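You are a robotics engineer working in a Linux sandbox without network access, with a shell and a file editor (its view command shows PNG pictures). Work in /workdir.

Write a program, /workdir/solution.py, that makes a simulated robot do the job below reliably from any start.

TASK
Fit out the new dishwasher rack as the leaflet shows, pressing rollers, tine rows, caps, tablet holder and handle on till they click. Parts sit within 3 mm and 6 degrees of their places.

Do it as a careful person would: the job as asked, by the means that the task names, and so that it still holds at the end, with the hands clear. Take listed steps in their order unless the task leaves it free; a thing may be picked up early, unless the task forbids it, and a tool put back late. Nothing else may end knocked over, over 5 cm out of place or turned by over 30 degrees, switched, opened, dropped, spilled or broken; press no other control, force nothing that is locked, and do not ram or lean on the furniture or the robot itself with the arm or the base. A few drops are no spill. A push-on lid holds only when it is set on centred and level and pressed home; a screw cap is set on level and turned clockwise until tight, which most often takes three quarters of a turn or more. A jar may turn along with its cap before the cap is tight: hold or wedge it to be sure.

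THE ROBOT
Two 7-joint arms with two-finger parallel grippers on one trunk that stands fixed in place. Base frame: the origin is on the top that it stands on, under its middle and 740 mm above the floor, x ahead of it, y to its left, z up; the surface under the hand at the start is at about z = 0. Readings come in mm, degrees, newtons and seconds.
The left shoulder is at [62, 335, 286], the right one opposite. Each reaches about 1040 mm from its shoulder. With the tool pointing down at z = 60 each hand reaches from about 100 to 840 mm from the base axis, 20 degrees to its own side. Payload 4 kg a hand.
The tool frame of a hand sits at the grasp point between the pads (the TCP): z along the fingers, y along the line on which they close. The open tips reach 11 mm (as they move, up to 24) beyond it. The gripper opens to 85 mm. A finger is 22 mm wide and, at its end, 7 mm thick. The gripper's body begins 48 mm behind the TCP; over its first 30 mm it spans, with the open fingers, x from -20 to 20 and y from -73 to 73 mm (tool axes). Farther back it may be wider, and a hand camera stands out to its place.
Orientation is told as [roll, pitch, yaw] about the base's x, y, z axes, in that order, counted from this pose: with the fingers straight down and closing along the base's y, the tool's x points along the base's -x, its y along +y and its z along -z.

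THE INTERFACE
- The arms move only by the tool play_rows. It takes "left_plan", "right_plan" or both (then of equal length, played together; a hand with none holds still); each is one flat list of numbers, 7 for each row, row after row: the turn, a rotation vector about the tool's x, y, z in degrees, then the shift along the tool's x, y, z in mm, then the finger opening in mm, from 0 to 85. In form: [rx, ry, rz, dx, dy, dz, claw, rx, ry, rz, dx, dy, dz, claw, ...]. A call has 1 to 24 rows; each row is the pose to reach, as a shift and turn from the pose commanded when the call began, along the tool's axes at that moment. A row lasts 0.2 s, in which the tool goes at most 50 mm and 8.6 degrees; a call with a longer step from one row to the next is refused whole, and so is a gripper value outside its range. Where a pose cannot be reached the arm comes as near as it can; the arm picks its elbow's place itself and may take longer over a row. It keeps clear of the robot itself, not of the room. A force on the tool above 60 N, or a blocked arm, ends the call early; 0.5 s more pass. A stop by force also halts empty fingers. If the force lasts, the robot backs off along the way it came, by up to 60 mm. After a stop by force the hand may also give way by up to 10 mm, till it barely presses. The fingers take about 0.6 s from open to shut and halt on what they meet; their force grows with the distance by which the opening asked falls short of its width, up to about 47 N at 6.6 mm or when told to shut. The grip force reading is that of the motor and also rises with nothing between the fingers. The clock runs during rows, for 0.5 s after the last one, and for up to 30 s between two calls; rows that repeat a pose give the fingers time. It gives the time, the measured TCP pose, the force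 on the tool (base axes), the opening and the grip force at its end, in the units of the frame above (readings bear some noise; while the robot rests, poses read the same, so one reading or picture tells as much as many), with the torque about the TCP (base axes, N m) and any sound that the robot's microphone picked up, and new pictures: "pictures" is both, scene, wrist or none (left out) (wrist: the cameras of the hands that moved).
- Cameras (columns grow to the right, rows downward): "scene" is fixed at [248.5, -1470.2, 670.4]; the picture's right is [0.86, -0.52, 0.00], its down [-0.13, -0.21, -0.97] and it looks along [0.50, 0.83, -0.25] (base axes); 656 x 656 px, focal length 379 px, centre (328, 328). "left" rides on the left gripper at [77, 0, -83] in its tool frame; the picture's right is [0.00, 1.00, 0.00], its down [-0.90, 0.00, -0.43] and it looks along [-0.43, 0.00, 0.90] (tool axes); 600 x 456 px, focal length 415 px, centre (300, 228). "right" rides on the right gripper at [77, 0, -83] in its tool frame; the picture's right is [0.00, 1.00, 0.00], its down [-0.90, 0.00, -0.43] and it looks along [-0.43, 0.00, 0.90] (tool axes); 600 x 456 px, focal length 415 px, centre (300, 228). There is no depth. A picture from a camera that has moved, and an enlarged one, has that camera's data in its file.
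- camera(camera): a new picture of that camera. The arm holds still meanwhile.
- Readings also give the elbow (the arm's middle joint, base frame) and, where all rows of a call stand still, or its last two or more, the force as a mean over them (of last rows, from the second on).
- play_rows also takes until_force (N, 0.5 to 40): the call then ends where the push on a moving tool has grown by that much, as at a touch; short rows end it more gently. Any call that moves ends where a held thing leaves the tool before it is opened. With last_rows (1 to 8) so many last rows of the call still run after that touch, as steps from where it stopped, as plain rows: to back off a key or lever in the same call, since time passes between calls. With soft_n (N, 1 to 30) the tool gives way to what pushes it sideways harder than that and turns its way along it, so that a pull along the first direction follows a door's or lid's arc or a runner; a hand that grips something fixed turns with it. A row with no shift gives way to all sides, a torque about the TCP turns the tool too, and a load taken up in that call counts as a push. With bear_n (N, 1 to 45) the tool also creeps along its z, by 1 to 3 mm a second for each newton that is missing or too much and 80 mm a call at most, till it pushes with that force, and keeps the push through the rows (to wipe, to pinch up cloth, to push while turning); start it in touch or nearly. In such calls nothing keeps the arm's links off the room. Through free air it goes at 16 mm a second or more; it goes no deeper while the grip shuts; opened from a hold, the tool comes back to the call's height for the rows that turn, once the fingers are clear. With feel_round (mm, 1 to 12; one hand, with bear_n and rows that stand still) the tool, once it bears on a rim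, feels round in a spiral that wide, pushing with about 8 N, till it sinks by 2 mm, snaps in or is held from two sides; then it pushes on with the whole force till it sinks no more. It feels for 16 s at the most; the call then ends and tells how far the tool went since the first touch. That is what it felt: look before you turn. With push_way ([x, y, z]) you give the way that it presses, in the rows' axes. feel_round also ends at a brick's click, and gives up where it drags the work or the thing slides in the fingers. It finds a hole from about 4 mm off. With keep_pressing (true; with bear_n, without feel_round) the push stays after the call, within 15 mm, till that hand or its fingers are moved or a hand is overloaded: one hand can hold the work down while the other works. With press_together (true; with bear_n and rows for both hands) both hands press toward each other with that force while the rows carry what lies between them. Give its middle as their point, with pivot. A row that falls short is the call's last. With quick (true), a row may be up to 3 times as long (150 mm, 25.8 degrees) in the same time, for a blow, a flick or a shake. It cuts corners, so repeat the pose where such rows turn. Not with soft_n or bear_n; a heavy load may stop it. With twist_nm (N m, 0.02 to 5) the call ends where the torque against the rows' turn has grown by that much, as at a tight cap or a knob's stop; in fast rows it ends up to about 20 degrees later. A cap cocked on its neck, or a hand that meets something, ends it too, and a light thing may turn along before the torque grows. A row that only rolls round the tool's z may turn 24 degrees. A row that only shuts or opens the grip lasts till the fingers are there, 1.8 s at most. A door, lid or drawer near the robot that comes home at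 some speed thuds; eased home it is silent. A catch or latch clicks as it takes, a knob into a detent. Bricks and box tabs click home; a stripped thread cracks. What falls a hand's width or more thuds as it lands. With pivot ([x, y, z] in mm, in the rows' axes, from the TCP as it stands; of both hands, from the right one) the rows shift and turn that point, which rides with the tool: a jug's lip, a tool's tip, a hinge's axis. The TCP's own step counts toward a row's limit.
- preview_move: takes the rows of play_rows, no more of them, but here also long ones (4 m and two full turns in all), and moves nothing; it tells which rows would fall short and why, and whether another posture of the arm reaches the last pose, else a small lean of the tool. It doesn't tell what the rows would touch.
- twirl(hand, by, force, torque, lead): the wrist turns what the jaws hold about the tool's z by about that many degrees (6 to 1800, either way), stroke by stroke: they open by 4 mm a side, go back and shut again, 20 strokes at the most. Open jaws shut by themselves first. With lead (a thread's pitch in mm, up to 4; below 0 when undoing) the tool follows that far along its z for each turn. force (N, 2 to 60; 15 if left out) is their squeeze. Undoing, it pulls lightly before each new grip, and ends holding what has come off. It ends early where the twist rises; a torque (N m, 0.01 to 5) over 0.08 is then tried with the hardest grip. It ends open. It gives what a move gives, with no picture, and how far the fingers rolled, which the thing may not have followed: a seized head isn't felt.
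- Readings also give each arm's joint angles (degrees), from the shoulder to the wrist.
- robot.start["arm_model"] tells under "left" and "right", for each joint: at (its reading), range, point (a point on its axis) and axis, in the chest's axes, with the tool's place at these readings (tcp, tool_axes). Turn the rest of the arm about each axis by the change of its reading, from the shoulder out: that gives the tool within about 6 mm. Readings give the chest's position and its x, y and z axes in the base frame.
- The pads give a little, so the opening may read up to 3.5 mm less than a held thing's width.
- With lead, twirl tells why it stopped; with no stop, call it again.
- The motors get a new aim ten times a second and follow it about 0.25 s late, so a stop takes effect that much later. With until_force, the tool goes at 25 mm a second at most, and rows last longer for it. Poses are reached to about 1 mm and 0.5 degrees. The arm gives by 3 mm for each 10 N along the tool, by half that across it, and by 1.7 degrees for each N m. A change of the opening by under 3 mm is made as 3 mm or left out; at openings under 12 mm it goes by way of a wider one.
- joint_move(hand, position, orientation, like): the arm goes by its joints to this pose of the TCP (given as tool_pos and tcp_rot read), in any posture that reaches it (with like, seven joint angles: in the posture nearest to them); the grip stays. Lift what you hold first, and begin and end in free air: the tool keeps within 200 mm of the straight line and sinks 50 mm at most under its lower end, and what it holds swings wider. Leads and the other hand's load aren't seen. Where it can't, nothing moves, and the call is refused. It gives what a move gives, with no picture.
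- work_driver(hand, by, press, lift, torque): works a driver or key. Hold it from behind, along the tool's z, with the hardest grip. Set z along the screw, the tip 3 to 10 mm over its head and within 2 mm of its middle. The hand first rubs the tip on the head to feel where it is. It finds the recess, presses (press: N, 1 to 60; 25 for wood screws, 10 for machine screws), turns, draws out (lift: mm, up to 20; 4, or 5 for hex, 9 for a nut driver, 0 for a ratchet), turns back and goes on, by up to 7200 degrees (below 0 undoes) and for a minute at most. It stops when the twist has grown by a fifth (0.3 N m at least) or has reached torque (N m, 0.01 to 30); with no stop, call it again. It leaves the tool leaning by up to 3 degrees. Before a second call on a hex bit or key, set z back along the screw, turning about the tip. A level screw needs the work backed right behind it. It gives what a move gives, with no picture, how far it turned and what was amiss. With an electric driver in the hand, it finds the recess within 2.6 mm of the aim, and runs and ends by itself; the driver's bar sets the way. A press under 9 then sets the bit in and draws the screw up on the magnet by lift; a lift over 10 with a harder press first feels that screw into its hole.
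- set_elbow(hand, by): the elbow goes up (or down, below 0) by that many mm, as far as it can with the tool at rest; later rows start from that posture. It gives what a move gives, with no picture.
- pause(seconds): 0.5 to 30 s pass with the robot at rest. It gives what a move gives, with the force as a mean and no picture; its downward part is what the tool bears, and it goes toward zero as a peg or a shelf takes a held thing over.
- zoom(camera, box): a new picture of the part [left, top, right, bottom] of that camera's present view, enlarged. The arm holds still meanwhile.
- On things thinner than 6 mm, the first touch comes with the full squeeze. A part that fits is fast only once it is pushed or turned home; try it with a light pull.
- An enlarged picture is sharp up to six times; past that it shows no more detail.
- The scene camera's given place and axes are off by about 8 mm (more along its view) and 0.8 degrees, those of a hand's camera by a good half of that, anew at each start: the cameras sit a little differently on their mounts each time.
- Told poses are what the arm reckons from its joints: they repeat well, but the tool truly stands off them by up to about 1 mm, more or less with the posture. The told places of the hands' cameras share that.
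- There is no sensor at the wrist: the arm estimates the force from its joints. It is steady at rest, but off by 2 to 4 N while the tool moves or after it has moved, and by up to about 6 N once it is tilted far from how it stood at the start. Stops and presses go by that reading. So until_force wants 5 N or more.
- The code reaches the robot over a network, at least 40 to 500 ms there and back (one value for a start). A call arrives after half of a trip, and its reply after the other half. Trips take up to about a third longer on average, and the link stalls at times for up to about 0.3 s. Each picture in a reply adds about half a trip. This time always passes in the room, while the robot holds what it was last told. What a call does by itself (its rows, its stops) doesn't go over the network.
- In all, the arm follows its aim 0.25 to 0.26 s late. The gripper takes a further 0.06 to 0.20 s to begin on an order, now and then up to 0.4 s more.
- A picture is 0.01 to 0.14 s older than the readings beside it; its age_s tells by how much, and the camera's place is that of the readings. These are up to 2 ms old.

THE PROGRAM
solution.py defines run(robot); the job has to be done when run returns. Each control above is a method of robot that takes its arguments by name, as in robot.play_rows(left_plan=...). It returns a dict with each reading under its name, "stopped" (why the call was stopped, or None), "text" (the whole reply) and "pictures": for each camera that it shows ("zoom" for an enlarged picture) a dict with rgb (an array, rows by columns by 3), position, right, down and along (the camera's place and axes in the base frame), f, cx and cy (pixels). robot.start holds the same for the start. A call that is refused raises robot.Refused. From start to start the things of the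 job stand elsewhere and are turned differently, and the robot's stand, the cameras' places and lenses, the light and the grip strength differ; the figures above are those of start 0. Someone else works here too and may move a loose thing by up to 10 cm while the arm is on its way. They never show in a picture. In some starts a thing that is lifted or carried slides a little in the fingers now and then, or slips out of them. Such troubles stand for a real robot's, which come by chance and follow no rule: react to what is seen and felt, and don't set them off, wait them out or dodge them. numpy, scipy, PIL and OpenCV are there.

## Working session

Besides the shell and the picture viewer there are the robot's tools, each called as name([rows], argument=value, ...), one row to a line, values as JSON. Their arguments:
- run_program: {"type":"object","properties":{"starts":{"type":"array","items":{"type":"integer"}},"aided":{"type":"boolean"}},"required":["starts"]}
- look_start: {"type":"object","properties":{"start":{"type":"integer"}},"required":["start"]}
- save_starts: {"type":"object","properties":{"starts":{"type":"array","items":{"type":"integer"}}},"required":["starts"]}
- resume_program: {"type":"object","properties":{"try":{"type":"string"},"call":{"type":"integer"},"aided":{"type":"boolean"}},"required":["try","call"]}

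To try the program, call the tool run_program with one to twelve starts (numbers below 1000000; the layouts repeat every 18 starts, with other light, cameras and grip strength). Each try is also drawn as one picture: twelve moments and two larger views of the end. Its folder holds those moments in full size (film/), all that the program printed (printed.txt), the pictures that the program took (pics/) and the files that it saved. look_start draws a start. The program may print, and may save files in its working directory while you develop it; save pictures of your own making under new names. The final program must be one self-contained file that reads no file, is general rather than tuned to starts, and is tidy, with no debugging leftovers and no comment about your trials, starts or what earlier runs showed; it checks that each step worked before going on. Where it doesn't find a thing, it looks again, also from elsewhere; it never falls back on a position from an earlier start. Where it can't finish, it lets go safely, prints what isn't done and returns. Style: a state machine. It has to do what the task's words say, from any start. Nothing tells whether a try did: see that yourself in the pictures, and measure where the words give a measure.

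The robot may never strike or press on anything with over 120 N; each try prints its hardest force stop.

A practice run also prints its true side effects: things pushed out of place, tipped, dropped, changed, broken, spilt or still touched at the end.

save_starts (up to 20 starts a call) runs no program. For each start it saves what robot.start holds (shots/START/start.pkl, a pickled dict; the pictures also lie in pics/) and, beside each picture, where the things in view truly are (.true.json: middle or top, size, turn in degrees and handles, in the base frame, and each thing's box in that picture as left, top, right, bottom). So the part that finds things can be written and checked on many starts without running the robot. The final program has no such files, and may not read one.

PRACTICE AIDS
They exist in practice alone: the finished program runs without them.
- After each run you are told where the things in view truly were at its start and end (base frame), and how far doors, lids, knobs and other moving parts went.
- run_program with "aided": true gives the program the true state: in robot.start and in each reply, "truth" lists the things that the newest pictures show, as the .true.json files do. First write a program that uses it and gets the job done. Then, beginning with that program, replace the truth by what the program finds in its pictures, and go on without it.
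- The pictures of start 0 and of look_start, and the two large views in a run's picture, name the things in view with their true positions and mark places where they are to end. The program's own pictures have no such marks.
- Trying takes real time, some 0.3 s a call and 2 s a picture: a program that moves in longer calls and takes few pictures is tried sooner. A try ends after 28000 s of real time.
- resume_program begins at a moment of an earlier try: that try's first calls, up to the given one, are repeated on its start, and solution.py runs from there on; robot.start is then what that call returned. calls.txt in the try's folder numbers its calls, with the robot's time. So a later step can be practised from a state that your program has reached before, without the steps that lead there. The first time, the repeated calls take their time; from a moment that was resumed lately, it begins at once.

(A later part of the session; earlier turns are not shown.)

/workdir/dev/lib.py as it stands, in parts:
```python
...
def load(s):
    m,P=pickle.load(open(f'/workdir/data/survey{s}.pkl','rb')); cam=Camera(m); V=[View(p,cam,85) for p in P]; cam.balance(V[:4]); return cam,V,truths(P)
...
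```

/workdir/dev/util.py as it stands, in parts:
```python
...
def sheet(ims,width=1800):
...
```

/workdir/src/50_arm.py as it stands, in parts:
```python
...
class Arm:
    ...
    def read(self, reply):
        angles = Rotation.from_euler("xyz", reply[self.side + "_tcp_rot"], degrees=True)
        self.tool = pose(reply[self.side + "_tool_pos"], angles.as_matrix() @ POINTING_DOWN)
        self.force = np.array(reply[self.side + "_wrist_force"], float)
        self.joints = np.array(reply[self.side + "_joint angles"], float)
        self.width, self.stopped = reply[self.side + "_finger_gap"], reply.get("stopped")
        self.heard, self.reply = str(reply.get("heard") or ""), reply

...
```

```bash
cd /workdir && cat src/35_finding.py src/38_kinds.py src/40_scene.py src/50_arm.py
```

```text
# ---------------------------------------------------------------- finding the large things

MAP_CELL = 2.5
STANDING = np.array([20, 20, 0.4, 0.15, 0.15, 8])


def bench_map(views, colour, height):
    """How well each spot of the bench, as the views show it at this height, suits a colour."""
    ticks = [np.arange(low - 250, high + 250, MAP_CELL) for low, high in zip(BENCH_LOW, BENCH_HIGH)]
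    spots = np.stack([*np.meshgrid(*ticks), np.full((len(ticks[1]), len(ticks[0])), height)], -1) @ BENCH_AXES.T
    total, count = 0.0, 0.3
    for view in views:
        pixels = view.project(spots)[0].astype(np.float32)
        clear = (~view.covered(view.fingers, 4)).astype(np.float32)
        total = total + cv2.remap(view.suits(colour) * clear, pixels, None, cv2.INTER_LINEAR)
        count = count + cv2.remap(clear, pixels, None, cv2.INTER_LINEAR)
    return (total / count).astype(np.float32), spots


def likely_places(views, colour, height, footprint, yaws, blur, most):
    """The poses on the bench at which a footprint, given as convex pieces, matches the views best."""
    evidence, spots = bench_map(views, colour, height)
    half = int((np.linalg.norm(footprint[..., :2], axis=-1).max() + 3 * blur) / MAP_CELL)
    evidence = cv2.copyMakeBorder(evidence, *[half] * 4, cv2.BORDER_CONSTANT)
    peaks = []
    for yaw in yaws:
        stencil = silhouette((footprint @ turn(Z, yaw).T)[..., :2] / MAP_CELL + half, (2 * half + 1,) * 2)
        score = match_outline(evidence, stencil, blur / MAP_CELL) * on_bench(spots)
        for _ in range(2):
            _, best, _, (column, row) = cv2.minMaxLoc(score)
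            peaks.append((best, pose(spots[row, column] * [1, 1, 0], BENCH_AXES @ turn(Z, yaw))))
            cv2.circle(score, (column, row), half, 0, -1)
    places = []
    for _, where in sorted(peaks, key=lambda peak: -peak[0]):
        if len(places) < most and all(apart(where, other) > (80, 0) or apart(where, other)[1] > 30 for other in places):
            places.append(where)
    return places


def fitted(name, shape, places, views, others=(), reaches=(10, 4, 1.5)):
    """A body at each of these places after a fit, the best supported first."""
    bodies = [Body(name, shape, where, STANDING) for where in places]
    for body in bodies:
        fit(views, [body], others, reaches)
    return sorted(bodies, key=lambda body: -body.support)


def find_rack(views, others=()):
    low = RACK.corners[RACK.corners[..., 2].max(1) < 21]
    places = likely_places(views, "grey", 8.0, low, range(0, 360, 4), 9.0, 4)
    return fitted("rack", RACK, places, views, others, (6, 3, 1.5))[0]


def find_trays(views):
    places = likely_places(views, "green", 10.0, TRAY.corners, range(-90, 90, 3), 15.0, 4)
    trays = []
    for tray in fitted("tray", TRAY, places, views):
        if tray.support > 0.5 and all(apart(tray.pose, other.pose)[0] > 200 for other in trays):
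            trays.append(tray)
    return trays


def find_leaflet(views):
    places = likely_places(views, "white", 15.0, LEAFLET.corners * [1.05, 1, 1], range(-30, 31, 3), 20.0, 2)
    return fitted("leaflet", LEAFLET, places, views, (), (30, 12, 4))[0]


# ---------------------------------------------------------------- the parts

UPRIGHT, UPSIDE_DOWN = np.eye(3), turn(X, 180)
Y_UP, X_UP = turn(X, 90), turn(Y, -90)
LEAST_PLAY = 2.0


class Hold:
    """A way to take a part: the line on which the pads close, the width there, and the patch that they can touch.

    The patch is a box round the middle; a side of zero makes it a line, as on a cylinder.
    """

    def __init__(self, axis, width, middle, patch, cost=0.0):
        self.axis, self.width, self.middle, self.cost = unit(axis), width, np.array(middle, float), cost
        ticks = [spaced(-size / 2, size / 2, 1.0) for size in patch]
        self.patch = self.middle + np.stack(np.meshgrid(*ticks), -1).reshape(-1, 3)
        self.is_line = np.count_nonzero(patch) == 1
        self.gap = int(min(round(width + 2 * LEAST_PLAY), OPEN))

    def grips(self, shape):
        """The tool's poses, in the part's frame, that hold it well; their costs; and the room round the fingers."""
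        across = frame_along(self.axis)[:, 0]
        far = np.linalg.norm(self.patch - self.middle, axis=1).max()
        tip, step = finger_tip(self.width - 2), max(1.5, far / 8)
        tools = []
        for angle in np.arange(0, 360, 7.5):
            z = turn(self.axis, angle) @ across
            axes = np.column_stack([np.cross(self.axis, z), self.axis, z])
            tools += [pose(self.middle + axes @ (aside, 0, depth - tip), axes)
                      for depth in np.arange(16, -far, -step) for aside in (-8, -5, -2.5, 0, 2.5, 5, 8)]
        tools = np.array(tools)
        patch = (self.patch - tools[:, None, :3, 3]) @ tools[:, :3, :3]
        held = (np.abs(patch[..., 0]) < PAD_WIDTH / 2 - 0.5) & (patch[..., 2] < tip - 0.5) & (patch[..., 2] > tip - PAD_LENGTH)
        span = held.sum(1) if self.is_line else np.sqrt(held.sum(1))
        centre = (patch * held[..., None]).sum(1) / np.maximum(held.sum(1), 1)[:, None]
        middle = ((self.middle - tools[:, None, :3, 3]) @ tools[:, :3, :3])[:, 0]
        cost = (self.cost + 0.35 * np.maximum(12 - span, 0) + 0.06 * np.abs(centre[:, 0])
                + 0.04 * np.abs(middle[:, 0]) + 0.3 * np.maximum(centre[:, 2] - tip + 5, 0))
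        tools, cost = tools[span >= 4.5], cost[span >= 4.5]
        points = gripper_points(self.gap)
        points = points[points[:, 2] > -60]
        inner = (np.abs(points[:, 1]) < self.gap / 2 + 0.1) & (points[:, 2] > finger_tip(self.gap) - PAD_LENGTH - 0.1)
        room = np.zeros((len(tools), 2))
        for k in range(0, len(tools), 100):
            distance = shape.distance(placed(tools[k:k + 100], points).reshape(-1, 3)).reshape(-1, len(points))
            room[k:k + 100] = np.column_stack([distance[:, inner].min(1), distance[:, ~inner].min(1)])
        fits = (room[:, 0] > (self.gap - self.width) / 2 - 0.4) & (room[:, 1] > -0.1)
        cost = cost + 0.6 * np.maximum(2 - room[:, 1], 0)
        tools, cost, room = tools[fits], cost[fits], room[fits]
        return np.vstack([tools, tools @ pose(rotation=turn(Z, 180))]), np.tile(cost, 2), np.tile(room[:, 1], 2)


class Kind:
    """A kind of part: its shape, the ways in which it rests and is held, and its seats in the rack's frame.

    Its rests are listed by how many quarter turns they are from upright. Its seat begins to guide it
    at the height lead above home.
    """

    def __init__(self, name, shape, rests, holds, seats, lead, clicks=True, is_round=False):
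        self.name, self.shape, self.holds = name, shape, holds
        self.lead, self.clicks, self.is_round = lead, clicks, is_round
        self.rests = [pose((0, 0, -(shape.skin @ r[2]).min()), r) for r in rests]
        self.seats = [pose(seat) for seat in seats]
        self.spins = np.array([pose(rotation=turn(Z, a)) for a in range(0, 360, 15 if is_round else 180)])
        self.area = min(silhouette(apply(rest, shape.corners)[..., :2] + 100, (200, 200)).sum() for rest in self.rests)

    def grips(self):
        """All its grips: the tool's poses, the costs, the room round the fingers, and the hold of each."""
        found = [hold.grips(self.shape) for hold in self.holds]
        return (*(np.concatenate(column) for column in zip(*found)),
                np.concatenate([np.full(len(f[0]), k) for k, f in enumerate(found)]))

    def same_turn(self, a, b):
        """The angle between two of its poses, less what its symmetry allows."""
        if self.is_round:
            return angle_between(a[:3, 2], b[:3, 2])
        return min(apart(a @ spin, b)[1] for spin in self.spins)

    def resting(self, rest, yaw, spot):
        """Its pose at rest, with its middle above a spot on a level surface."""
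        where = pose(rotation=turn(Z, yaw)) @ rest
        return shifted(where, spot - apply(where, self.shape.middle) * [1, 1, 0])

    def nearest_rest(self, where):
        """The number of the rest that a pose comes nearest to, and that pose levelled to it."""
        options = []
        for number, rest in enumerate(self.rests):
            for spin in self.spins:
                up = where[:3, :3] @ spin[:3, :3] @ rest[2, :3]
                options.append((angle_between(up, Z), number, turn_onto(up, Z) @ where[:3, :3] @ spin[:3, :3]))
        _, number, rotation = min(options, key=lambda option: option[0])
        return number, pose(apply(where, self.shape.middle) - rotation @ self.shape.middle, rotation)

    def yaws(self, rest, step):
        """The turns about the vertical that look different in this way of resting."""
        if abs(rest[2, 2]) < 0.9:
            return np.arange(0, 360, step)
        return [0] if self.is_round else np.arange(0, 180, step)


ROLLER = Kind(
    "roller clip", roller_shape(), [UPRIGHT, X_UP, UPSIDE_DOWN],
    [Hold(X, 17, (0, 0, 20), (0, 0, 22)), Hold(Y, 68, (0, 0, 12), (12, 0, 0)), Hold(Y, 17, (0, 0, 27), (0, 0, 8), 1)]
    + [Hold(turn(X, angle) @ Z, 24, (0, 22, 12), (12, 0, 0), 1) for angle in (-30, 0, 30)],
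    [np.subtract(peg, 7 * Z) for peg in ROLLER_PEGS], 10)
ROW = Kind(
    "tine row", row_shape(), [UPRIGHT, Y_UP],
    [Hold(Y, 12, (0, 0, 25), (24, 0, 18)), Hold(X, 26, (0, 0, 25), (0, 10, 18), 1),
     Hold(X, 56.5, (0, 0, 30), (0, 0, 30), 1), Hold(Z, 35.5, (0, 0, 17.75), (24, 10, 0))],
    ROW_PLACES, 9)
CAP = Kind(
    "prong cap", cap_shape(), [UPRIGHT, Y_UP, UPSIDE_DOWN],
    [Hold(X, 14, (0, 0, 9), (0, 0, 16)), Hold(Z, 19, (0, 0, 9.5), (9, 9, 0))],
    [np.subtract(top, 12 * Z) for top in PRONG_TOPS], 12, is_round=True)
CUP = Kind(
    "tablet holder", cup_shape(), [UPRIGHT, Y_UP, UPSIDE_DOWN],
    [Hold(X, 38, (0, 0, 14), (0, 0, 26)), Hold(Z, 28, (0, 0, 14), (26, 26, 0), 1)],
    [CUP_PEG], 8, is_round=True)
BASKET = Kind(
    "cutlery holder", basket_shape(), [UPRIGHT, Y_UP, X_UP],
    [Hold(X, 56, (0, 0, 44), (0, 30, 34)), Hold(X, 56, (0, 34, 31), (0, 24, 30), 2), Hold(Z, 62, (18, 0, 31), (20, 30, 0), 2)],
    [POCKET], 8, clicks=False)
DIVIDER = Kind(
    "cutlery divider", divider_shape(), [UPRIGHT, X_UP @ turn(Z, 27.3), X_UP @ turn(Z, -27.3)],
    [Hold(turn(Z, angle) @ X, 16, (0, 0, 69), (0, 0, 22)) for angle in (0, 63, 90, 117)],
    [np.add(POCKET, 3 * Z)], 59, clicks=False)
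HANDLE = Kind(
    "handle", handle_shape(), [UPRIGHT, Y_UP, UPSIDE_DOWN],
    [Hold(Y, 12, (0, 0, 10), (24, 0, 18)), Hold(X, 85, (0, 0, 10), (0, 0, 19), 3), Hold(Z, 20, (0, 0, 10), (24, 10, 0))],
    [HANDLE_PLACE], 9)
LEAFLET_ORDER = [ROLLER, ROW, CAP, CUP, BASKET, DIVIDER, HANDLE]


# ---------------------------------------------------------------- keeping track of the parts

LOOSE = np.array([6, 6, 3, 8, 8, 10])
SURE = 0.5


class Scene:
    """What is known of the bench: the large things, the loose parts and the parts that are fitted."""

    def __init__(self, rack, trays, leaflet):
        self.rack, self.trays = rack, trays
        self.tall = [Body("robot", ROBOT_FEET, np.eye(4))] + ([leaflet] if leaflet else [])
        self.loose, self.fitted = [], []

    def floor(self, spot):
        """The height of the surface on which something at this spot would rest."""
        if (np.abs(apply(inverse(self.rack.pose), spot)[:2]) < (126, 100)).all():
            return 9.0
        inside = [(np.abs(apply(inverse(tray.pose), spot)[:2]) < TRAY_SIZE / 2).all() for tray in self.trays]
        return TRAY_FLOOR if any(inside) else 0.0

    def near(self, spot, reach):
        """The bodies that may hide something at this spot."""
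        bodies = [self.rack, *self.tall, *self.loose, *self.fitted]
        return [b for b in bodies if norm(b.middle() - spot) < b.shape.reach + reach + 80]

    def refit(self, part, views, reaches):
        others = self.near(part.middle(), part.shape.reach)
        views = [view for view in views if view.inside(view.project(part.middle())[0], -60)]
        part.support = part.seen = 0
        if views:
            fit(views, [part], others, reaches)

    def guesses(self, kind, view, evidence, box):
        """The resting poses whose silhouettes match the evidence within a box of the picture best."""
        shape, centre = kind.shape, box[:2] + (box[2:] - 1) / 2
        spot = view.on_level(centre, shape.middle[2] * 0.7)
        cell = max(shape.reach / 45, 0.6) * view.f / view.project(spot)[1]
        half = int(1.15 * shape.reach / max(shape.reach / 45, 0.6)) + 9
        size = np.ceil(box[2:] / cell / 2).astype(int) + half
        warp = np.column_stack([np.eye(2) / cell, size - centre / cell])
        patch = cv2.warpAffine(cv2.GaussianBlur(evidence, (0, 0), 0.4 * cell), warp, tuple(2 * size + 1))
        peaks = []
        for rest in kind.rests:
            for yaw in kind.yaws(rest, 7.5 if shape.reach > 40 else 12):
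                where = kind.resting(rest, yaw, spot * [1, 1, 0])
                middle = apply(where, shape.middle)
                hulls = view.project(apply(where, shape.corners))[0] - view.project(middle)[0]
                stencil = silhouette(hulls / cell + half, (2 * half + 1,) * 2)
                _, best, _, at = cv2.minMaxLoc(match_outline(patch, stencil, 3.0))
                pixel = centre + (np.array(at) + half - size) * cell
                floor = self.floor(view.on_level(pixel, middle[2]))
                peaks.append((best, shifted(where, view.on_level(pixel, middle[2] + floor) - middle)))
        peaks.sort(key=lambda peak: -peak[0])
        chosen = []
        for score, where in peaks:
            alike = any(kind.same_turn(where, other) < 20 and apart(where, other)[0] < shape.reach / 2 for other in chosen)
            if len(chosen) < 4 and not alike and score > max(0.25, 0.75 * peaks[0][0]):
                chosen.append(where)
        return chosen

    def discover(self, kind, views, wanted=None):
        """Adds the parts of a kind that the views show and that are not known yet."""
        for view in wanted or views:
            suits = view.suits(kind.shape.colour)
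            rows, columns = np.mgrid[:view.size[1], :view.size[0]]
            spots = view.on_level(np.dstack([columns, rows]), 10.0)
            pixel_area = (view.project(spots)[1] / view.f) ** 2
            known = [b for b in self.loose + self.fitted if b.kind is kind] + self.tall + view.fingers
            known += [self.rack] if kind is ROW else []
            blind = view.covered(known, 1.5 + view.f / 300) | ~on_bench(spots)
            tried = np.zeros_like(blind)
            for _ in range(14):
                solid = ((suits > 0.5) & ~blind & ~tried).astype(np.uint8)
                count, labels, boxes, _ = cv2.connectedComponentsWithStats(cv2.morphologyEx(solid, cv2.MORPH_CLOSE, np.ones((3, 3))))
                areas = np.bincount(labels.ravel(), pixel_area.ravel(), count) / kind.area
                areas[0] = 0
                areas[areas > 12] = 0
                if areas.max() < 0.3:
                    break
                blob = int(areas.argmax())
                evidence = np.where(blind, np.float32(0.25), suits)
                parts = [Body(kind, kind.shape, where, LOOSE) for where in self.guesses(kind, view, evidence, boxes[blob, :4])]
                for part in parts:
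                    self.refit(part, views, (5, 2.5, 1.2))
                best = max(parts, key=lambda part: part.support, default=None)
                if best and best.support > SURE and not self.overlaps(best):
                    self.loose.append(best)
                    blind |= view.covered([best], 1.5 + view.f / 300)
                else:
                    tried |= labels == blob

    def overlaps(self, part):
        return any((other.distance(part.skin()) < -1.5).mean() > 0.1 for other in self.near(part.middle(), 0))


# ---------------------------------------------------------------- the arm

SHOULDER = np.array([60.0, 330.0, 285.7])
UPPER_ARM, FOREARM, HAND = 420.8, 314.4, 309.5
POINTING_DOWN = np.diag([-1.0, 1.0, -1.0])
FLANGE = np.diag([-1.0, -1.0, 1.0])


def tool_at(joints):
    """The left tool's pose at these joint angles."""
    upper = turn(Z, -joints[0]) @ turn(Y, joints[1])
    fore = upper @ turn(Z, joints[2]) @ turn(Y, joints[3])
    hand = fore @ turn(Z, joints[4]) @ turn(Y, joints[5]) @ turn(Z, joints[6])
    return pose(SHOULDER + UPPER_ARM * upper[:, 2] + FOREARM * fore[:, 2] + HAND * hand[:, 2], hand @ FLANGE)


def postures(tools):
    """For each of the tool's poses: the joint angles with the elbow up, and how far they are from any limit."""
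    wrist = tools[:, :3, 3] - HAND * tools[:, :3, 2] - SHOULDER
    span, azimuth = np.linalg.norm(wrist, axis=1), np.arctan2(wrist[:, 1], wrist[:, 0])
    elbow = np.arccos(np.clip((span ** 2 - UPPER_ARM ** 2 - FOREARM ** 2) / (2 * UPPER_ARM * FOREARM), -1, 1))
    lean = (np.arctan2(np.hypot(wrist[:, 0], wrist[:, 1]), wrist[:, 2])
            - np.arctan2(FOREARM * np.sin(elbow), UPPER_ARM + FOREARM * np.cos(elbow)))
    fore = Rotation.from_euler("ZY", np.column_stack([azimuth, lean + elbow])).as_matrix()
    hand = fore.transpose(0, 2, 1) @ tools[:, :3, :3] @ FLANGE
    sign = np.where(hand[:, 0, 2] < -0.1 * np.abs(hand[:, 1, 2]), -1, 1)
    joints = np.degrees(np.column_stack([
        -azimuth, lean, 0 * lean, elbow, np.arctan2(sign * hand[:, 1, 2], sign * hand[:, 0, 2]),
        sign * np.arccos(np.clip(hand[:, 2, 2], -1, 1)), np.arctan2(sign * hand[:, 2, 1], -sign * hand[:, 2, 0])]))
    ease = np.min([729 - span, (span - 262) / 2, 111 - np.abs(joints[:, 5]), 162 - np.abs(joints[:, 6]),
                   100 - np.abs(joints[:, 0])], axis=0)
    return joints, ease


def steps_between(start, end, step):
    distance, angle = apart(end, start)
    n = max(1, math.ceil(max(distance / step, angle / min(8.0, step / 3))))
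    return [nudged(start, difference(end, start) * (k + 1) / n) for k in range(n)]


class Arm:
    """An arm's readings and moves. Each move is reckoned from where the tool is measured to be."""

    def __init__(self, robot, side):
        self.robot, self.side, self.gap = robot, side, OPEN
        self.read(robot.start)

    def read(self, reply):
        angles = Rotation.from_euler("xyz", reply[self.side + "_tcp_rot"], degrees=True)
        self.tool = pose(reply[self.side + "_tool_pos"], angles.as_matrix() @ POINTING_DOWN)
        self.force = np.array(reply[self.side + "_wrist_force"], float)
        self.joints = np.array(reply[self.side + "_joint angles"], float)
        self.width, self.stopped = reply[self.side + "_finger_gap"], reply.get("stopped")
        self.heard, self.reply = str(reply.get("heard") or ""), reply

    def play(self, poses, **options):
        back, rows = inverse(self.tool), []
        for step in (back @ p for p in poses):
            rows += [*np.degrees(turn_vector(step[:3, :3])), *step[:3, 3], self.gap]
        self.read(self.robot.play_rows(**{self.side + "_plan": [float(v) for v in rows]}, **options))

    def move(self, *targets, step=45.0, **options):
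        """Goes through the targets in straight lines, and tells whether it came to the last."""
        for leg in range(12):
            rows = [(k, p) for k, target in enumerate(targets)
                    for p in steps_between(targets[k - 1] if k else self.tool, target, step)]
            self.play([p for _, p in rows[:24]], **options)
            distance, angle = apart(self.tool, rows[:24][-1][1])
            if self.stopped or distance > 8 or angle > 3:
                return False
            if len(rows) <= 24:
                return True
            targets = targets[rows[24][0]:]
        return False

    def settle(self, target, within=0.3):
        """Takes out what a move has left of the way to the target."""
        for _ in range(3):
            distance, angle = apart(self.tool, target)
            if distance < within and angle < within:
                break
            self.move(target, step=10.0)

    def shift(self, by, **options):
        return self.move(shifted(self.tool, by), **options)

    def grip(self, gap):
        self.gap = float(np.clip(gap, 0, OPEN))
        self.play([self.tool])
```

```bash
cd /workdir && cat dev/lib.py dev/util.py dev/e3.py dev/d1.py dev/d3.py dev/k1.py; ls runs; ls shots/0 shots/0/pics; python3 -c "
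import json;d=json.load(open('shots/0/pics/000_scene.true.json'));print(json.dumps(d)[:2500])"
```

```text
import glob as _g
for f in sorted(_g.glob('/workdir/src/*.py'))+['/workdir/dev/util.py']: exec(compile(open(f).read(),f,'exec'))
def truths(P):
    T={}
    for p in P:
        for t in p['truth'] or []:
            if not any(n==t['name'] and norm(np.subtract(c,t['centre']))<6 for n,c in T): T[t['name'],tuple(t['centre'])]=t
    return list(T.values())
def load(s):
    m,P=pickle.load(open(f'/workdir/data/survey{s}.pkl','rb')); cam=Camera(m); V=[View(p,cam,85) for p in P]; cam.balance(V[:4]); return cam,V,truths(P)
DEG=np.array([1,1,1,57.3,57.3,57.3])
def loadbig(s):
    cam,V,T=load(s); m,tools,r,tr,lf=pickle.load(open(f'/workdir/data/big{s}.pkl','rb')); cam.mount=m
    for v,t in zip(V,tools): v.tool=t
    return cam,V,T,Body('rack',RACK,r,STANDING),[Body('tray',TRAY,p,STANDING) for p in tr],Body('leaflet',LEAFLET,lf,STANDING)
import pickle, glob, sys, json, time
np.set_printoptions(precision=2,suppress=True,linewidth=170)
def draw(view,bodies,others=(),scale=1,crop=None):
    im=np.clip(view.rgb,0,255).astype(np.uint8)[...,::-1].copy()
    im=cv2.resize(im,None,fx=scale,fy=scale,interpolation=cv2.INTER_CUBIC)
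    for b in bodies:
        o=Outline(view,b,[*bodies,*others,*view.fingers],1)
        for p,ou in zip(o.pixels,o.outer):
            cv2.circle(im,tuple(int(v) for v in np.round(((p+.5)*scale-.5)*16)),14,(0,255,0) if ou else (255,0,255),-1,cv2.LINE_AA,4)
    if crop is not None: im=im[crop[1]*scale:crop[3]*scale,crop[0]*scale:crop[2]*scale]
    return im
def around(view,b,scale=1,m=25,others=()):
    px,_=view.project(apply(view.place(b),b.shape.skin)); lo=np.maximum(px.min(0)-m,0).astype(int); hi=(px.max(0)+m).astype(int)
    return draw(view,[b],others,scale,(*lo,*hi))
def sheet(ims,width=1800):
    rows=[];row=[];w=0
    for i in ims:
        if i.size==0: continue
        if w+i.shape[1]>width and row: rows.append(row);row=[];w=0
        row.append(i);w+=i.shape[1]
    rows.append(row)
    W=max(sum(i.shape[1] for i in r) for r in rows); out=[]
    for r in rows:
        H=max(i.shape[0] for i in r); a=np.zeros((H,W,3),np.uint8);x=0
        for i in r: a[:i.shape[0],x:x+i.shape[1]]=i;x+=i.shape[1]
        out.append(a)
    return np.vstack(out)
def rpy_pose(p,rpy): return pose(p,Rotation.from_euler('xyz',rpy,degrees=True).as_matrix()@np.diag([-1.,1,-1]))
import pickle
np.set_printoptions(precision=2,suppress=True,linewidth=170)
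ALONG=unit([1,1,0]); ACROSS=unit([-1,1,0])
def travel(L,m):
    b=postures(m[None])[0][0]; a=L.joints
    n=max(1,int(np.abs(b-a).max()/7))
    P=[tool_at(a+(b-a)*i/n) for i in range(1,n+1)]
    for p in P[:-1]: p[2,3]=max(p[2,3],min(L.tool[2,3],m[2,3]))
    return L.move(*P)
def viewpoint(L,mount,target,toward,dist,down=None):
    best=None
    C=[];cost=[]
    for tilt in (0,8,16,24,32):
      for az in (range(0,360,45) if tilt else [0]):
        d=frame_along(toward)@turn(Z,az)@turn(Y,tilt)@Z
        for roll in range(0,360,15):
            R=frame_along(d)@turn(Z,roll)
            C.append(pose(np.array(target)-d*dist,R)@inverse(mount)); cost.append(tilt*3+(angle_between(R[:,1],down) if down is not None else 0))
    C=np.array(C); q,e=postures(C); cost=np.array(cost)+1e3*(e<3)+np.abs(q-L.joints).max(1)*.05
    return C[cost.argmin()]
def run(robot):
    L=Arm(robot,'left'); R=Arm(robot,'right')
    mount=inverse(L.tool)@picture_pose(robot.start['pictures']['left'])
    R.move(pose((450,-330,300),turn(Z,-90)@POINTING_DOWN))
    out=[]
    def shot():
        r=robot.camera(camera='left'); p=dict(r['pictures']['left']); p['truth']=r.get('truth'); p['gap']=L.width; out.append(p); return p
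    for u in (970,730,490,250):
        m=viewpoint(L,mount,u*ALONG-120*ACROSS,-Z,500,-ALONG); ok=travel(L,m); e=difference(L.tool,m); p=shot()
        assert ok
    c=[t['centre'] for p in out for t in (p['truth']['things'] if isinstance(p['truth'],dict) else p['truth']) if 'rack frame' in t['name']][0]; c=np.array([c[0],c[1],20.])
    for toward,down in ((-Z+.5*ALONG,-ACROSS),(-Z+.5*ACROSS,ACROSS),(-Z-.45*ALONG,-ALONG)):
        m=viewpoint(L,mount,c,unit(toward),380,down); ok=travel(L,m); e=difference(L.tool,m); p=shot()
        assert ok
    pickle.dump((mount,out),open('survey.pkl','wb'))
exec(open('/workdir/dev/lib.py').read())
ims=[]
for s in map(int,sys.argv[1:]):
    cam,V,T=load(s); t0=time.time()
    rack=find_rack(V[:4]); t1=time.time(); s0=rack.support
    rack.expect(rack.pose,STANDING)
    rack.expect(pose(rack.pose[:3,3]*[1,1,0],turn(Z,heading(rack.pose[:,0]))),STANDING); fit(V,[rack],(),(18,10,5,2.5,1.2,.6),True); t2=time.time()
    trays=find_trays(V[:4]); leaf=find_leaflet(V[:4]); t3=time.time()
    t=[t for t in T if 'frame' in t['name']][0]
    print(s,'rack %.2f %.2f'%(s0,rack.support),(apply(rack.pose,(0,-2,44))-t['centre']).round(1),round(heading(rack.pose[:,0])-t['yaw'],1),(difference(cam.mount,cam.told)*DEG).round(1),'trays',[round(b.support,2) for b in trays],'leaf %.2f'%leaf.support,(leaf.pose[:3,3]@BENCH_AXES).round(),round(heading(leaf.pose[:,0])),'arm %.2f'%max(apart(v.tool,v.told)[0] for v in V))
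    pickle.dump((cam.mount,[v.tool for v in V],rack.pose,[b.pose for b in trays],leaf.pose),open(f'/workdir/data/big{s}.pkl','wb'))
    if len(ims)<6: ims+=[draw(V[i],[rack,leaf]+trays) for i in (1,2,5)]
cv2.imwrite('/tmp/s.png',sheet(ims))
exec(open('/workdir/dev/lib.py').read())
NAME={'rack handle':'handle'}
ims=[]
for s in map(int,sys.argv[1:]):
    cam,V,T,rack,trays,leaf=loadbig(s); t0=time.time()
    S=Scene(rack,trays,leaf); out=''
    for k in LEAFLET_ORDER:
        S.discover(k,V[:4]); P=[p for p in S.loose if p.kind is k]
        out+=' %s:%d%s[%.2f]'%(k.name.split()[-1][:3],len(P),'' if len(P)==len(k.seats) else '!!',min([p.support for p in P]+[1]))
    bad=[]
    for t in T:
        P=[p for p in S.loose if p.kind.name==NAME.get(t['name'],t['name'])]
        if not P: continue
        p=min(P,key=lambda p:norm(p.middle()-t['centre'])); e=p.middle()-t['centre']; tl=angle_between(p.pose[:3,2],Z)
        if norm(e)>3 or abs(tl-t['tilt'])>12: bad.append((t['name'][-4:],e.round().tolist(),round(tl),t['tilt']))
    print(s,out,'t%.0f'%(time.time()-t0),bad)
    pickle.dump([(p.kind.name,p.pose) for p in S.loose],open(f'/workdir/data/parts{s}.pkl','wb'))
    if len(ims)<12: ims+=[draw(V[0],S.loose,(),1,(130,70,530,400)),draw(V[3],S.loose,(),1,(100,40,500,370))]
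cv2.imwrite('/tmp/s.png',sheet(ims,1600))
exec(open('/workdir/dev/lib.py').read())
print(len(gripper_points(20)),(gripper_points(20)[:,2]>-60).sum())
for k in LEAFLET_ORDER:
    t=time.time(); G,c,r,h=k.grips; print(k.name,len(G),np.bincount(h),'%.1f'%(time.time()-t),[c[h==i].min().round(1) for i in set(h)])
002_start1
003_start0
004_start0
005_start0
006_start0
007_start0
007_start5
008_start0
009_start0
010_start0
011_start0
012_start1
012_start10
012_start11
012_start12
012_start2
012_start3
012_start4
012_start5
012_start6
012_start7
012_start8
012_start9
013_start13
013_start14
013_start15
013_start16
013_start17
shots/0:
pics
start.pkl

shots/0/pics:
000_left.json
000_left.png
000_left.true.json
000_right.json
000_right.png
000_right.true.json
000_scene.json
000_scene.png
000_scene.true.json
{"time_s": 0.0, "things": [{"name": "wire rack frame", "centre": [461.0, 394.0, 44.0], "size": [320.0, 220.0, 88.0], "yaw": 46.0, "tilt": 0, "foot_top_z": [0.0, 88.0], "box": [126, 350, 200, 387]}, {"name": "cutlery holder", "centre": [663.0, 529.0, 35.0], "size": [56.0, 100.0, 62.0], "yaw": 45.0, "tilt": 0, "foot_top_z": [4.0, 66.0], "box": [191, 344, 214, 359]}, {"name": "cutlery divider", "centre": [722.0, 589.0, 45.0], "size": [47.0, 91.0, 82.0], "yaw": 45.0, "tilt": 0, "foot_top_z": [4.0, 86.0], "box": [203, 337, 219, 353]}, {"name": "tine row", "centre": [371.0, -10.0, 30.0], "size": [141.0, 17.0, 52.0], "yaw": 45.0, "tilt": 0, "foot_top_z": [4.0, 56.0], "box": [143, 390, 170, 418]}, {"name": "tine row", "centre": [334.0, 26.0, 30.0], "size": [141.0, 17.0, 52.0], "yaw": 45.0, "tilt": 0, "foot_top_z": [4.0, 56.0], "box": [130, 389, 158, 416]}, {"name": "tine row", "centre": [298.0, 63.0, 30.0], "size": [141.0, 17.0, 52.0], "yaw": 45.0, "tilt": 0, "foot_top_z": [4.0, 56.0],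 "box": [118, 387, 147, 415]}, {"name": "tine row", "centre": [260.0, 126.0, 12.0], "size": [141.0, 17.0, 52.0], "yaw": -124.0, "tilt": 90, "foot_top_z": [4.0, 21.0], "box": [105, 392, 137, 410]}, {"name": "rack handle", "centre": [167.0, 130.0, 13.0], "size": [85.0, 17.0, 22.0], "yaw": -143.0, "tilt": 90, "foot_top_z": [4.0, 21.0], "box": [81, 399, 106, 412]}, {"name": "roller clip", "centre": [764.0, 410.0, 21.0], "size": [17.0, 68.0, 33.0], "yaw": 45.0, "tilt": 0, "foot_top_z": [4.0, 37.0], "box": [221, 354, 234, 361]}, {"name": "roller clip", "centre": [802.0, 449.0, 21.0], "size": [17.0, 68.0, 33.0], "yaw": 45.0, "tilt": 0, "foot_top_z": [4.0, 37.0], "box": [227, 350, 239, 357]}, {"name": "roller clip", "centre": [841.0, 488.0, 21.0], "size": [17.0, 68.0, 33.0], "yaw": 45.0, "tilt": 0, "foot_top_z": [4.0, 37.0], "box": [233, 347, 244, 354]}, {"name": "roller clip", "centre": [945.0, 568.0, 9.0], "size": [17.0, 68.0, 33.0], "yaw": -127.0, "tilt": 90, "foot_top_z": [0.0, 17.0], "box": [245, 344, 257, 348]}, {"name": "prong cap", "centre": [435.0, 118.0, 11.0], "size": [14.0, 14.0, 19.0], "yaw": 173.0, "tilt": 90, "foot_top_z": [4.0, 18.0]}, {"name": "prong cap", "centre": [298.0, 260.0, 11.0], "size": [14.0, 14.0, 19.0], "yaw": -29.0, "tilt": 90, "foot_top_z": [4.0, 18.0]}, {"name": "prong cap", "centre": [447.0, 68.0, 11.0], "size": [14.0, 14.0, 19.0], "yaw": -172.0, "tilt": 90, "foot_top_z": [4.0, 18.0]}, {"name": "prong cap", "centre": [522.0, 96.0, 7.0], "size": [14.0, 14.0, 1
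```

View /workdir/start0/pics/000_left.png

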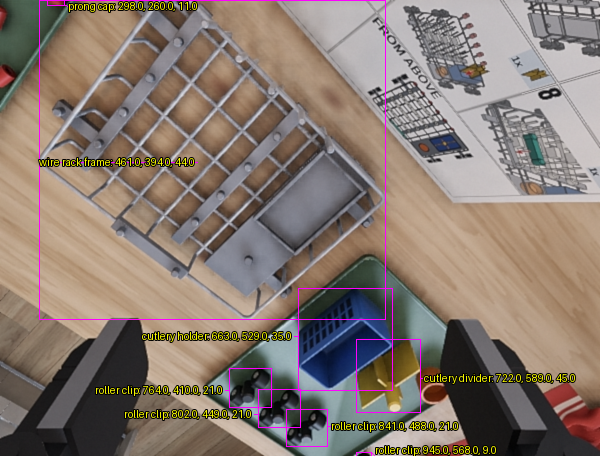

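```bash
cd /workdir && time python3 dev/d1.py 0 5 11 12 && python3 - <<'E'
exec(open('/workdir/dev/lib.py').read())
ims=[]
for s in (0,12):
    cam,V,T=load(s)
    ims+=[np.clip(V[i].rgb,0,255).astype(np.uint8)[...,::-1] for i in (0,2,3)]
cv2.imwrite('/tmp/s.png',sheet(ims,1800))
E
```

```text
0 rack 0.79 0.86 [0.6 0.4 0.1] -0.3 [ 2.5  1.4  1.  -0.   0.3 -0.3] trays [0.85, 0.75] leaf 0.80 [605. 109.  -0.] 44 arm 0.16
5 rack 0.55 0.89 [ 0.2 -0.3 -0. ] 0.2 [  1.7   2.5 -10.6  -0.1   0.1  -0.3] trays [0.83, 0.8] leaf 0.81 [600. 127.  -0.] 47 arm 0.16
11 rack 0.69 0.88 [-0.4  0.4  0.2] 0.3 [-2.  -2.3  4.2  0.3 -0.7  0.2] trays [0.82, 0.72] leaf 0.74 [601.  97.   0.] 46 arm 1.03
12 rack 0.84 0.87 [ 0.5 -1.   0.1] 0.2 [ 0.9 -1.7  4.3  0.2  0.4  0.3] trays [0.85, 0.84] leaf 0.81 [586. 132.  -0.] 44 arm 0.20
real	0m19.265s
user	0m22.607s
sys	0m0.121s
```

View /tmp/s.png

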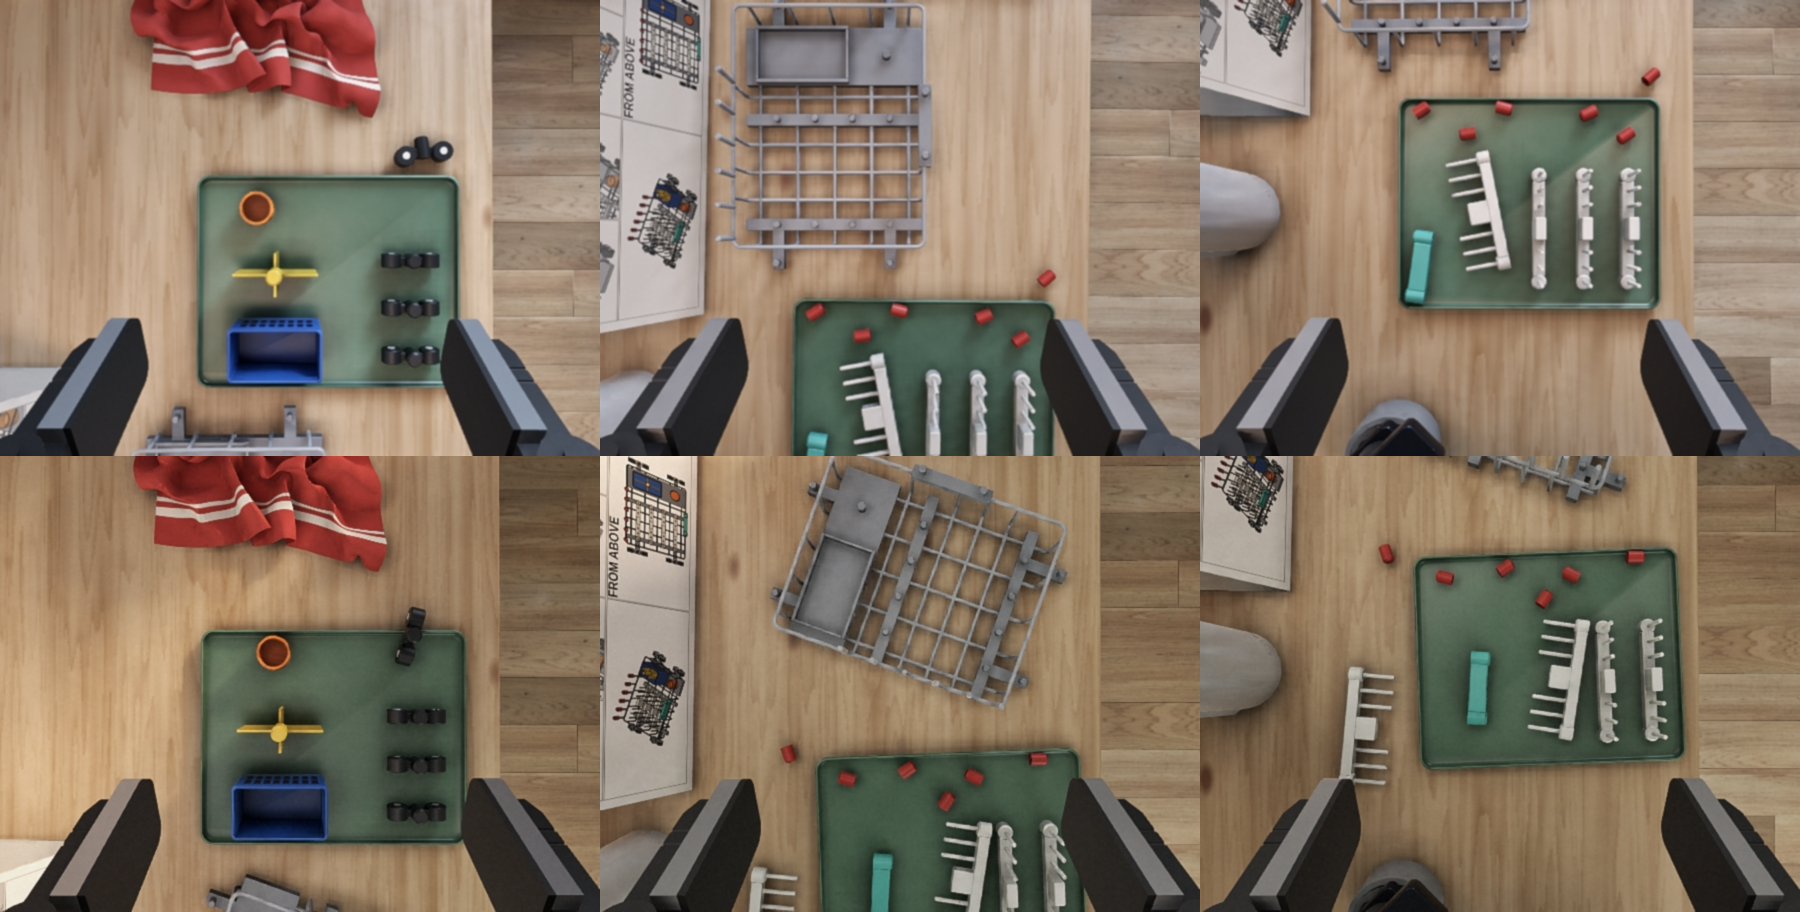

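```bash
cd /workdir && ls runs/0{05,06,07,08,09,10,11}_start0/pics | head -90; cat dev/g1.py; cat runs/011_start0/calls.txt | head -8 | cut -c1-200
```

```text
runs/005_start0/pics:
000_left.json
000_left.png
000_right.json
000_right.png
000_scene.json
000_scene.png

runs/006_start0/pics:
000_left.json
000_left.png
000_right.json
000_right.png
000_scene.json
000_scene.png
006_left.json
006_left.png
007_zoom.json
007_zoom.png
008_zoom.json
008_zoom.png
009_zoom.json
009_zoom.png
010_zoom.json
010_zoom.png
011_zoom.json
011_zoom.png
012_zoom.json
012_zoom.png
013_zoom.json
013_zoom.png
014_zoom.json
014_zoom.png
015_zoom.json
015_zoom.png
016_zoom.json
016_zoom.png
017_zoom.json
017_zoom.png
018_zoom.json
018_zoom.png

runs/007_start0/pics:
000_left.json
000_left.png
000_right.json
000_right.png
000_scene.json
000_scene.png
006_left.json
006_left.png
007_zoom.json
007_zoom.png
008_zoom.json
008_zoom.png
009_zoom.json
009_zoom.png
010_zoom.json
010_zoom.png
011_zoom.json
011_zoom.png
012_zoom.json
012_zoom.png
013_zoom.json
013_zoom.png
014_zoom.json
014_zoom.png
015_zoom.json
015_zoom.png
016_zoom.json
016_zoom.png
017_zoom.json
017_zoom.png
018_zoom.json
018_zoom.png

runs/008_start0/pics:
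000_left.json
000_left.png
000_right.json
000_right.png
000_scene.json
000_scene.png
004_zoom.json
004_zoom.png
005_zoom.json
005_zoom.png
006_zoom.json
006_zoom.png
007_zoom.json
for f in ('src/10_geometry.py','src/20_models.py','src/30_vision.py','dev/util.py'): exec(open('/workdir/'+f).read())
st=pickle.load(open('/workdir/shots/0/start.pkl','rb'))
cams={h:Camera(inverse(rpy_pose(st[h+'_tool_pos'],st[h+'_tcp_rot']))@picture_pose(st['pictures'][h])) for h in ('left','right')}
cams['left'].mount=nudged(cams['left'].told,np.r_[2.24,1.42,1.16,np.radians([-.08,.32,-.34])])
cams['right'].mount=nudged(cams['right'].told,np.r_[1.28,2.79,-1.22,np.radians([-.53,.09,0])])
ims=[]
def ov(v,T,g):
    im=np.clip(v.rgb*1.5,0,255).astype(np.uint8)[...,::-1].copy(); s=gripper_shape(g)
    for c in s.corners[:12] if v.camera is cams['left'] else s.corners:
        px,d=v.project(apply(T,c))
        if d.min()>5: cv2.polylines(im,[cv2.convexHull((px*16).astype(np.int32))],True,(0,255,0),1,cv2.LINE_AA,4)
    return im
for yaw in (-90,-180):
  for g in (85,40,20):
    v=View(pickle.load(open(f'runs/009_start0/r{yaw}_{g}.pkl','rb')),cams['right']); ims.append(ov(v,pose((480,250,170),turn(Z,yaw)@np.diag([-1.,1,-1])),g))
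for g in (85,40,20):
    v=View(pickle.load(open(f'runs/009_start0/l{g}.pkl','rb')),cams['left']); ims.append(ov(v,v.tool,g))
cv2.imwrite('/tmp/s.png',sheet(ims,1800))
1 3.8 s play_rows
2 9.2 s play_rows
3 10.6 s play_rows
4 10.7 s camera
5 13.0 s play_rows
6 13.1 s camera
7 15.5 s play_rows
8 15.6 s camera
```

```bash
cd /workdir && python3 dev/g1.py; ls runs/009_start0 runs/008_start0 runs/008_start0/pics runs/010_start0 runs/011_start0/film
```

```text
runs/008_start0:
calls.txt
film
film.png
pics
printed.txt
solution.py
v0.pkl
v0.png
v1.pkl
v1.png
v10.pkl
v10.png
v11.pkl
v11.png
v12.pkl
v12.png
v13.pkl
v13.png
v14.pkl
v14.png
v2.pkl
v2.png
v3.pkl
v3.png
v4.pkl
v4.png
v5.pkl
v5.png
v6.pkl
v6.png
v7.pkl
v7.png
v8.pkl
v8.png
v9.pkl
v9.png

runs/008_start0/pics:
000_left.json
000_left.png
000_right.json
000_right.png
000_scene.json
000_scene.png
004_zoom.json
004_zoom.png
005_zoom.json
005_zoom.png
006_zoom.json
006_zoom.png
007_zoom.json
007_zoom.png
009_zoom.json
009_zoom.png
010_zoom.json
010_zoom.png
011_zoom.json
011_zoom.png
012_zoom.json
012_zoom.png
015_zoom.json
015_zoom.png
016_zoom.json
016_zoom.png
017_zoom.json
017_zoom.png
018_zoom.json
018_zoom.png
020_zoom.json
020_zoom.png
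021_zoom.json
021_zoom.png
022_zoom.json
022_zoom.png
023_zoom.json
023_zoom.png
026_zoom.json
026_zoom.png
027_zoom.json
027_zoom.png
028_zoom.json
028_zoom.png
029_zoom.json
029_zoom.png
032_zoom.json
032_zoom.png
033_zoom.json
033_zoom.png
034_zoom.json
034_zoom.png
035_zoom.json
035_zoom.png
037_zoom.json
037_zoom.png
038_zoom.json
038_zoom.png
039_zoom.json
039_zoom.png
040_zoom.json
040_zoom.png
043_zoom.json
043_zoom.png
044_zoom.json
044_zoom.png
045_zoom.json
045_zoom.png
046_zoom.json
046_zoom.png
048_zoom.json
048_zoom.png
049_zoom.json
049_zoom.png
050_zoom.json
050_zoom.png
051_zoom.json
051_zoom.png
054_zoom.json
054_zoom.png
055_zoom.json
055_zoom.png
056_zoom.json
056_zoom.png
057_zoom.json
057_zoom.png
062_zoom.json
062_zoom.png
063_zoom.json
063_zoom.png
064_zoom.json
064_zoom.png
065_zoom.json
065_zoom.png
067_zoom.json
067_zoom.png
068_zoom.json
068_zoom.png
069_zoom.json
069_zoom.png
070_zoom.json
070_zoom.png
073_zoom.json
073_zoom.png
074_zoom.json
074_zoom.png
075_zoom.json
075_zoom.png
076_zoom.json
076_zoom.png
078_zoom.json
078_zoom.png
079_zoom.json
079_zoom.png
080_zoom.json
080_zoom.png
081_zoom.json
081_zoom.png
084_zoom.json
084_zoom.png
085_zoom.json
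085_zoom.png
086_zoom.json
086_zoom.png
087_zoom.json
087_zoom.png

runs/009_start0:
calls.txt
done.pkl
done.png
film
film.png
held.pkl
held.png
hover.pkl
hover.png
l0.pkl
l0.png
l20.pkl
l20.png
l40.pkl
l40.png
l60.pkl
l60.png
l85.pkl
l85.png
pics
pressed.pkl
pressed.png
printed.txt
r-180.pkl
r-180.png
r-180_0.pkl
r-180_0.png
r-180_20.pkl
r-180_20.png
r-180_40.pkl
r-180_40.png
r-180_60.pkl
r-180_60.png
r-180_85.pkl
r-180_85.png
r-90.pkl
r-90.png
r-90_0.pkl
r-90_0.png
r-90_20.pkl
r-90_20.png
r-90_40.pkl
r-90_40.png
r-90_60.pkl
r-90_60.png
r-90_85.pkl
r-90_85.png
solution.py

runs/010_start0:
calls.txt
film
film.png
pics
printed.txt
solution.py

runs/011_start0/film:
00_0s.png
01_0s.png
02_9s.png
03_9s.png
04_16s.png
05_16s.png
06_24s.png
07_24s.png
08_33s.png
09_33s.png
10_38s.png
11_38s.pngTraceback (most recent call last):
  File "/workdir/dev/g1.py", line 15, in <module>
    v=View(pickle.load(open(f'runs/009_start0/r{yaw}_{g}.pkl','rb')),cams['right']); ims.append(ov(v,pose((480,250,170),turn(Z,yaw)@np.diag([-1.,1,-1])),g))
TypeError: View.__init__() missing 1 required positional argument: 'gap'
```

View /tmp/s.png

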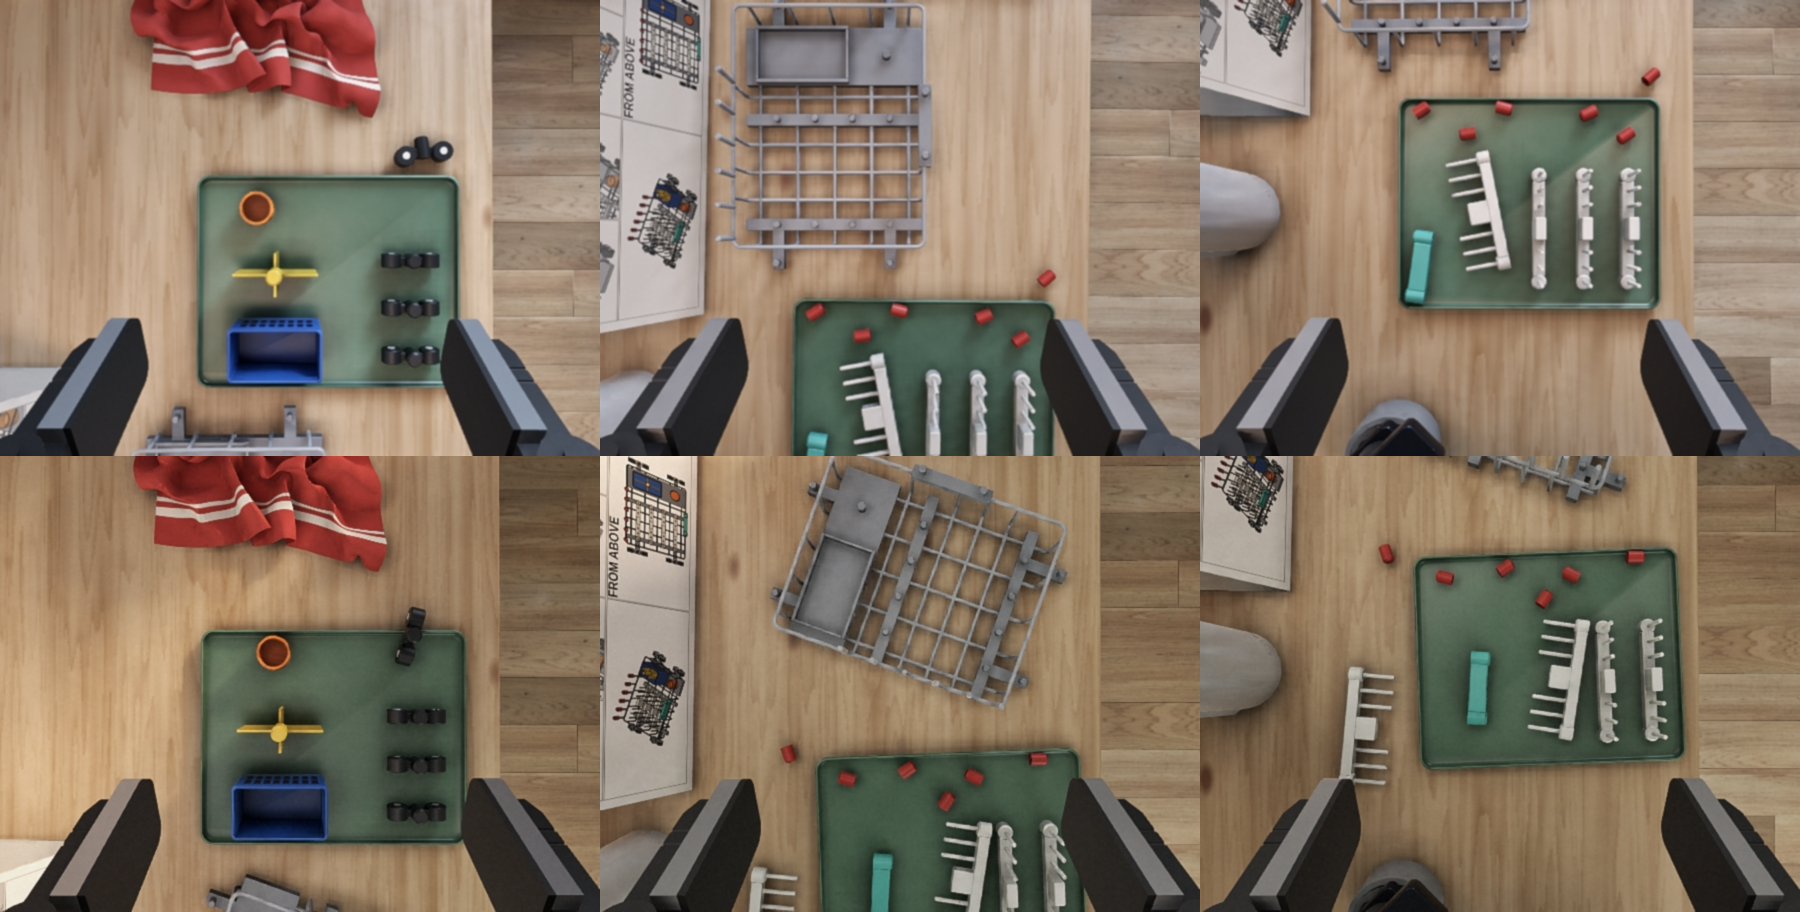

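```bash
cd /workdir && sed -i "s/,cams\['right'\]); ims/,cams['right'],85); ims/; s/,cams\['left'\]); ims/,cams['left'],g); ims/" dev/g1.py && python3 dev/g1.py && cp /tmp/s.png /tmp/g.png
```

```text
(no output)
```

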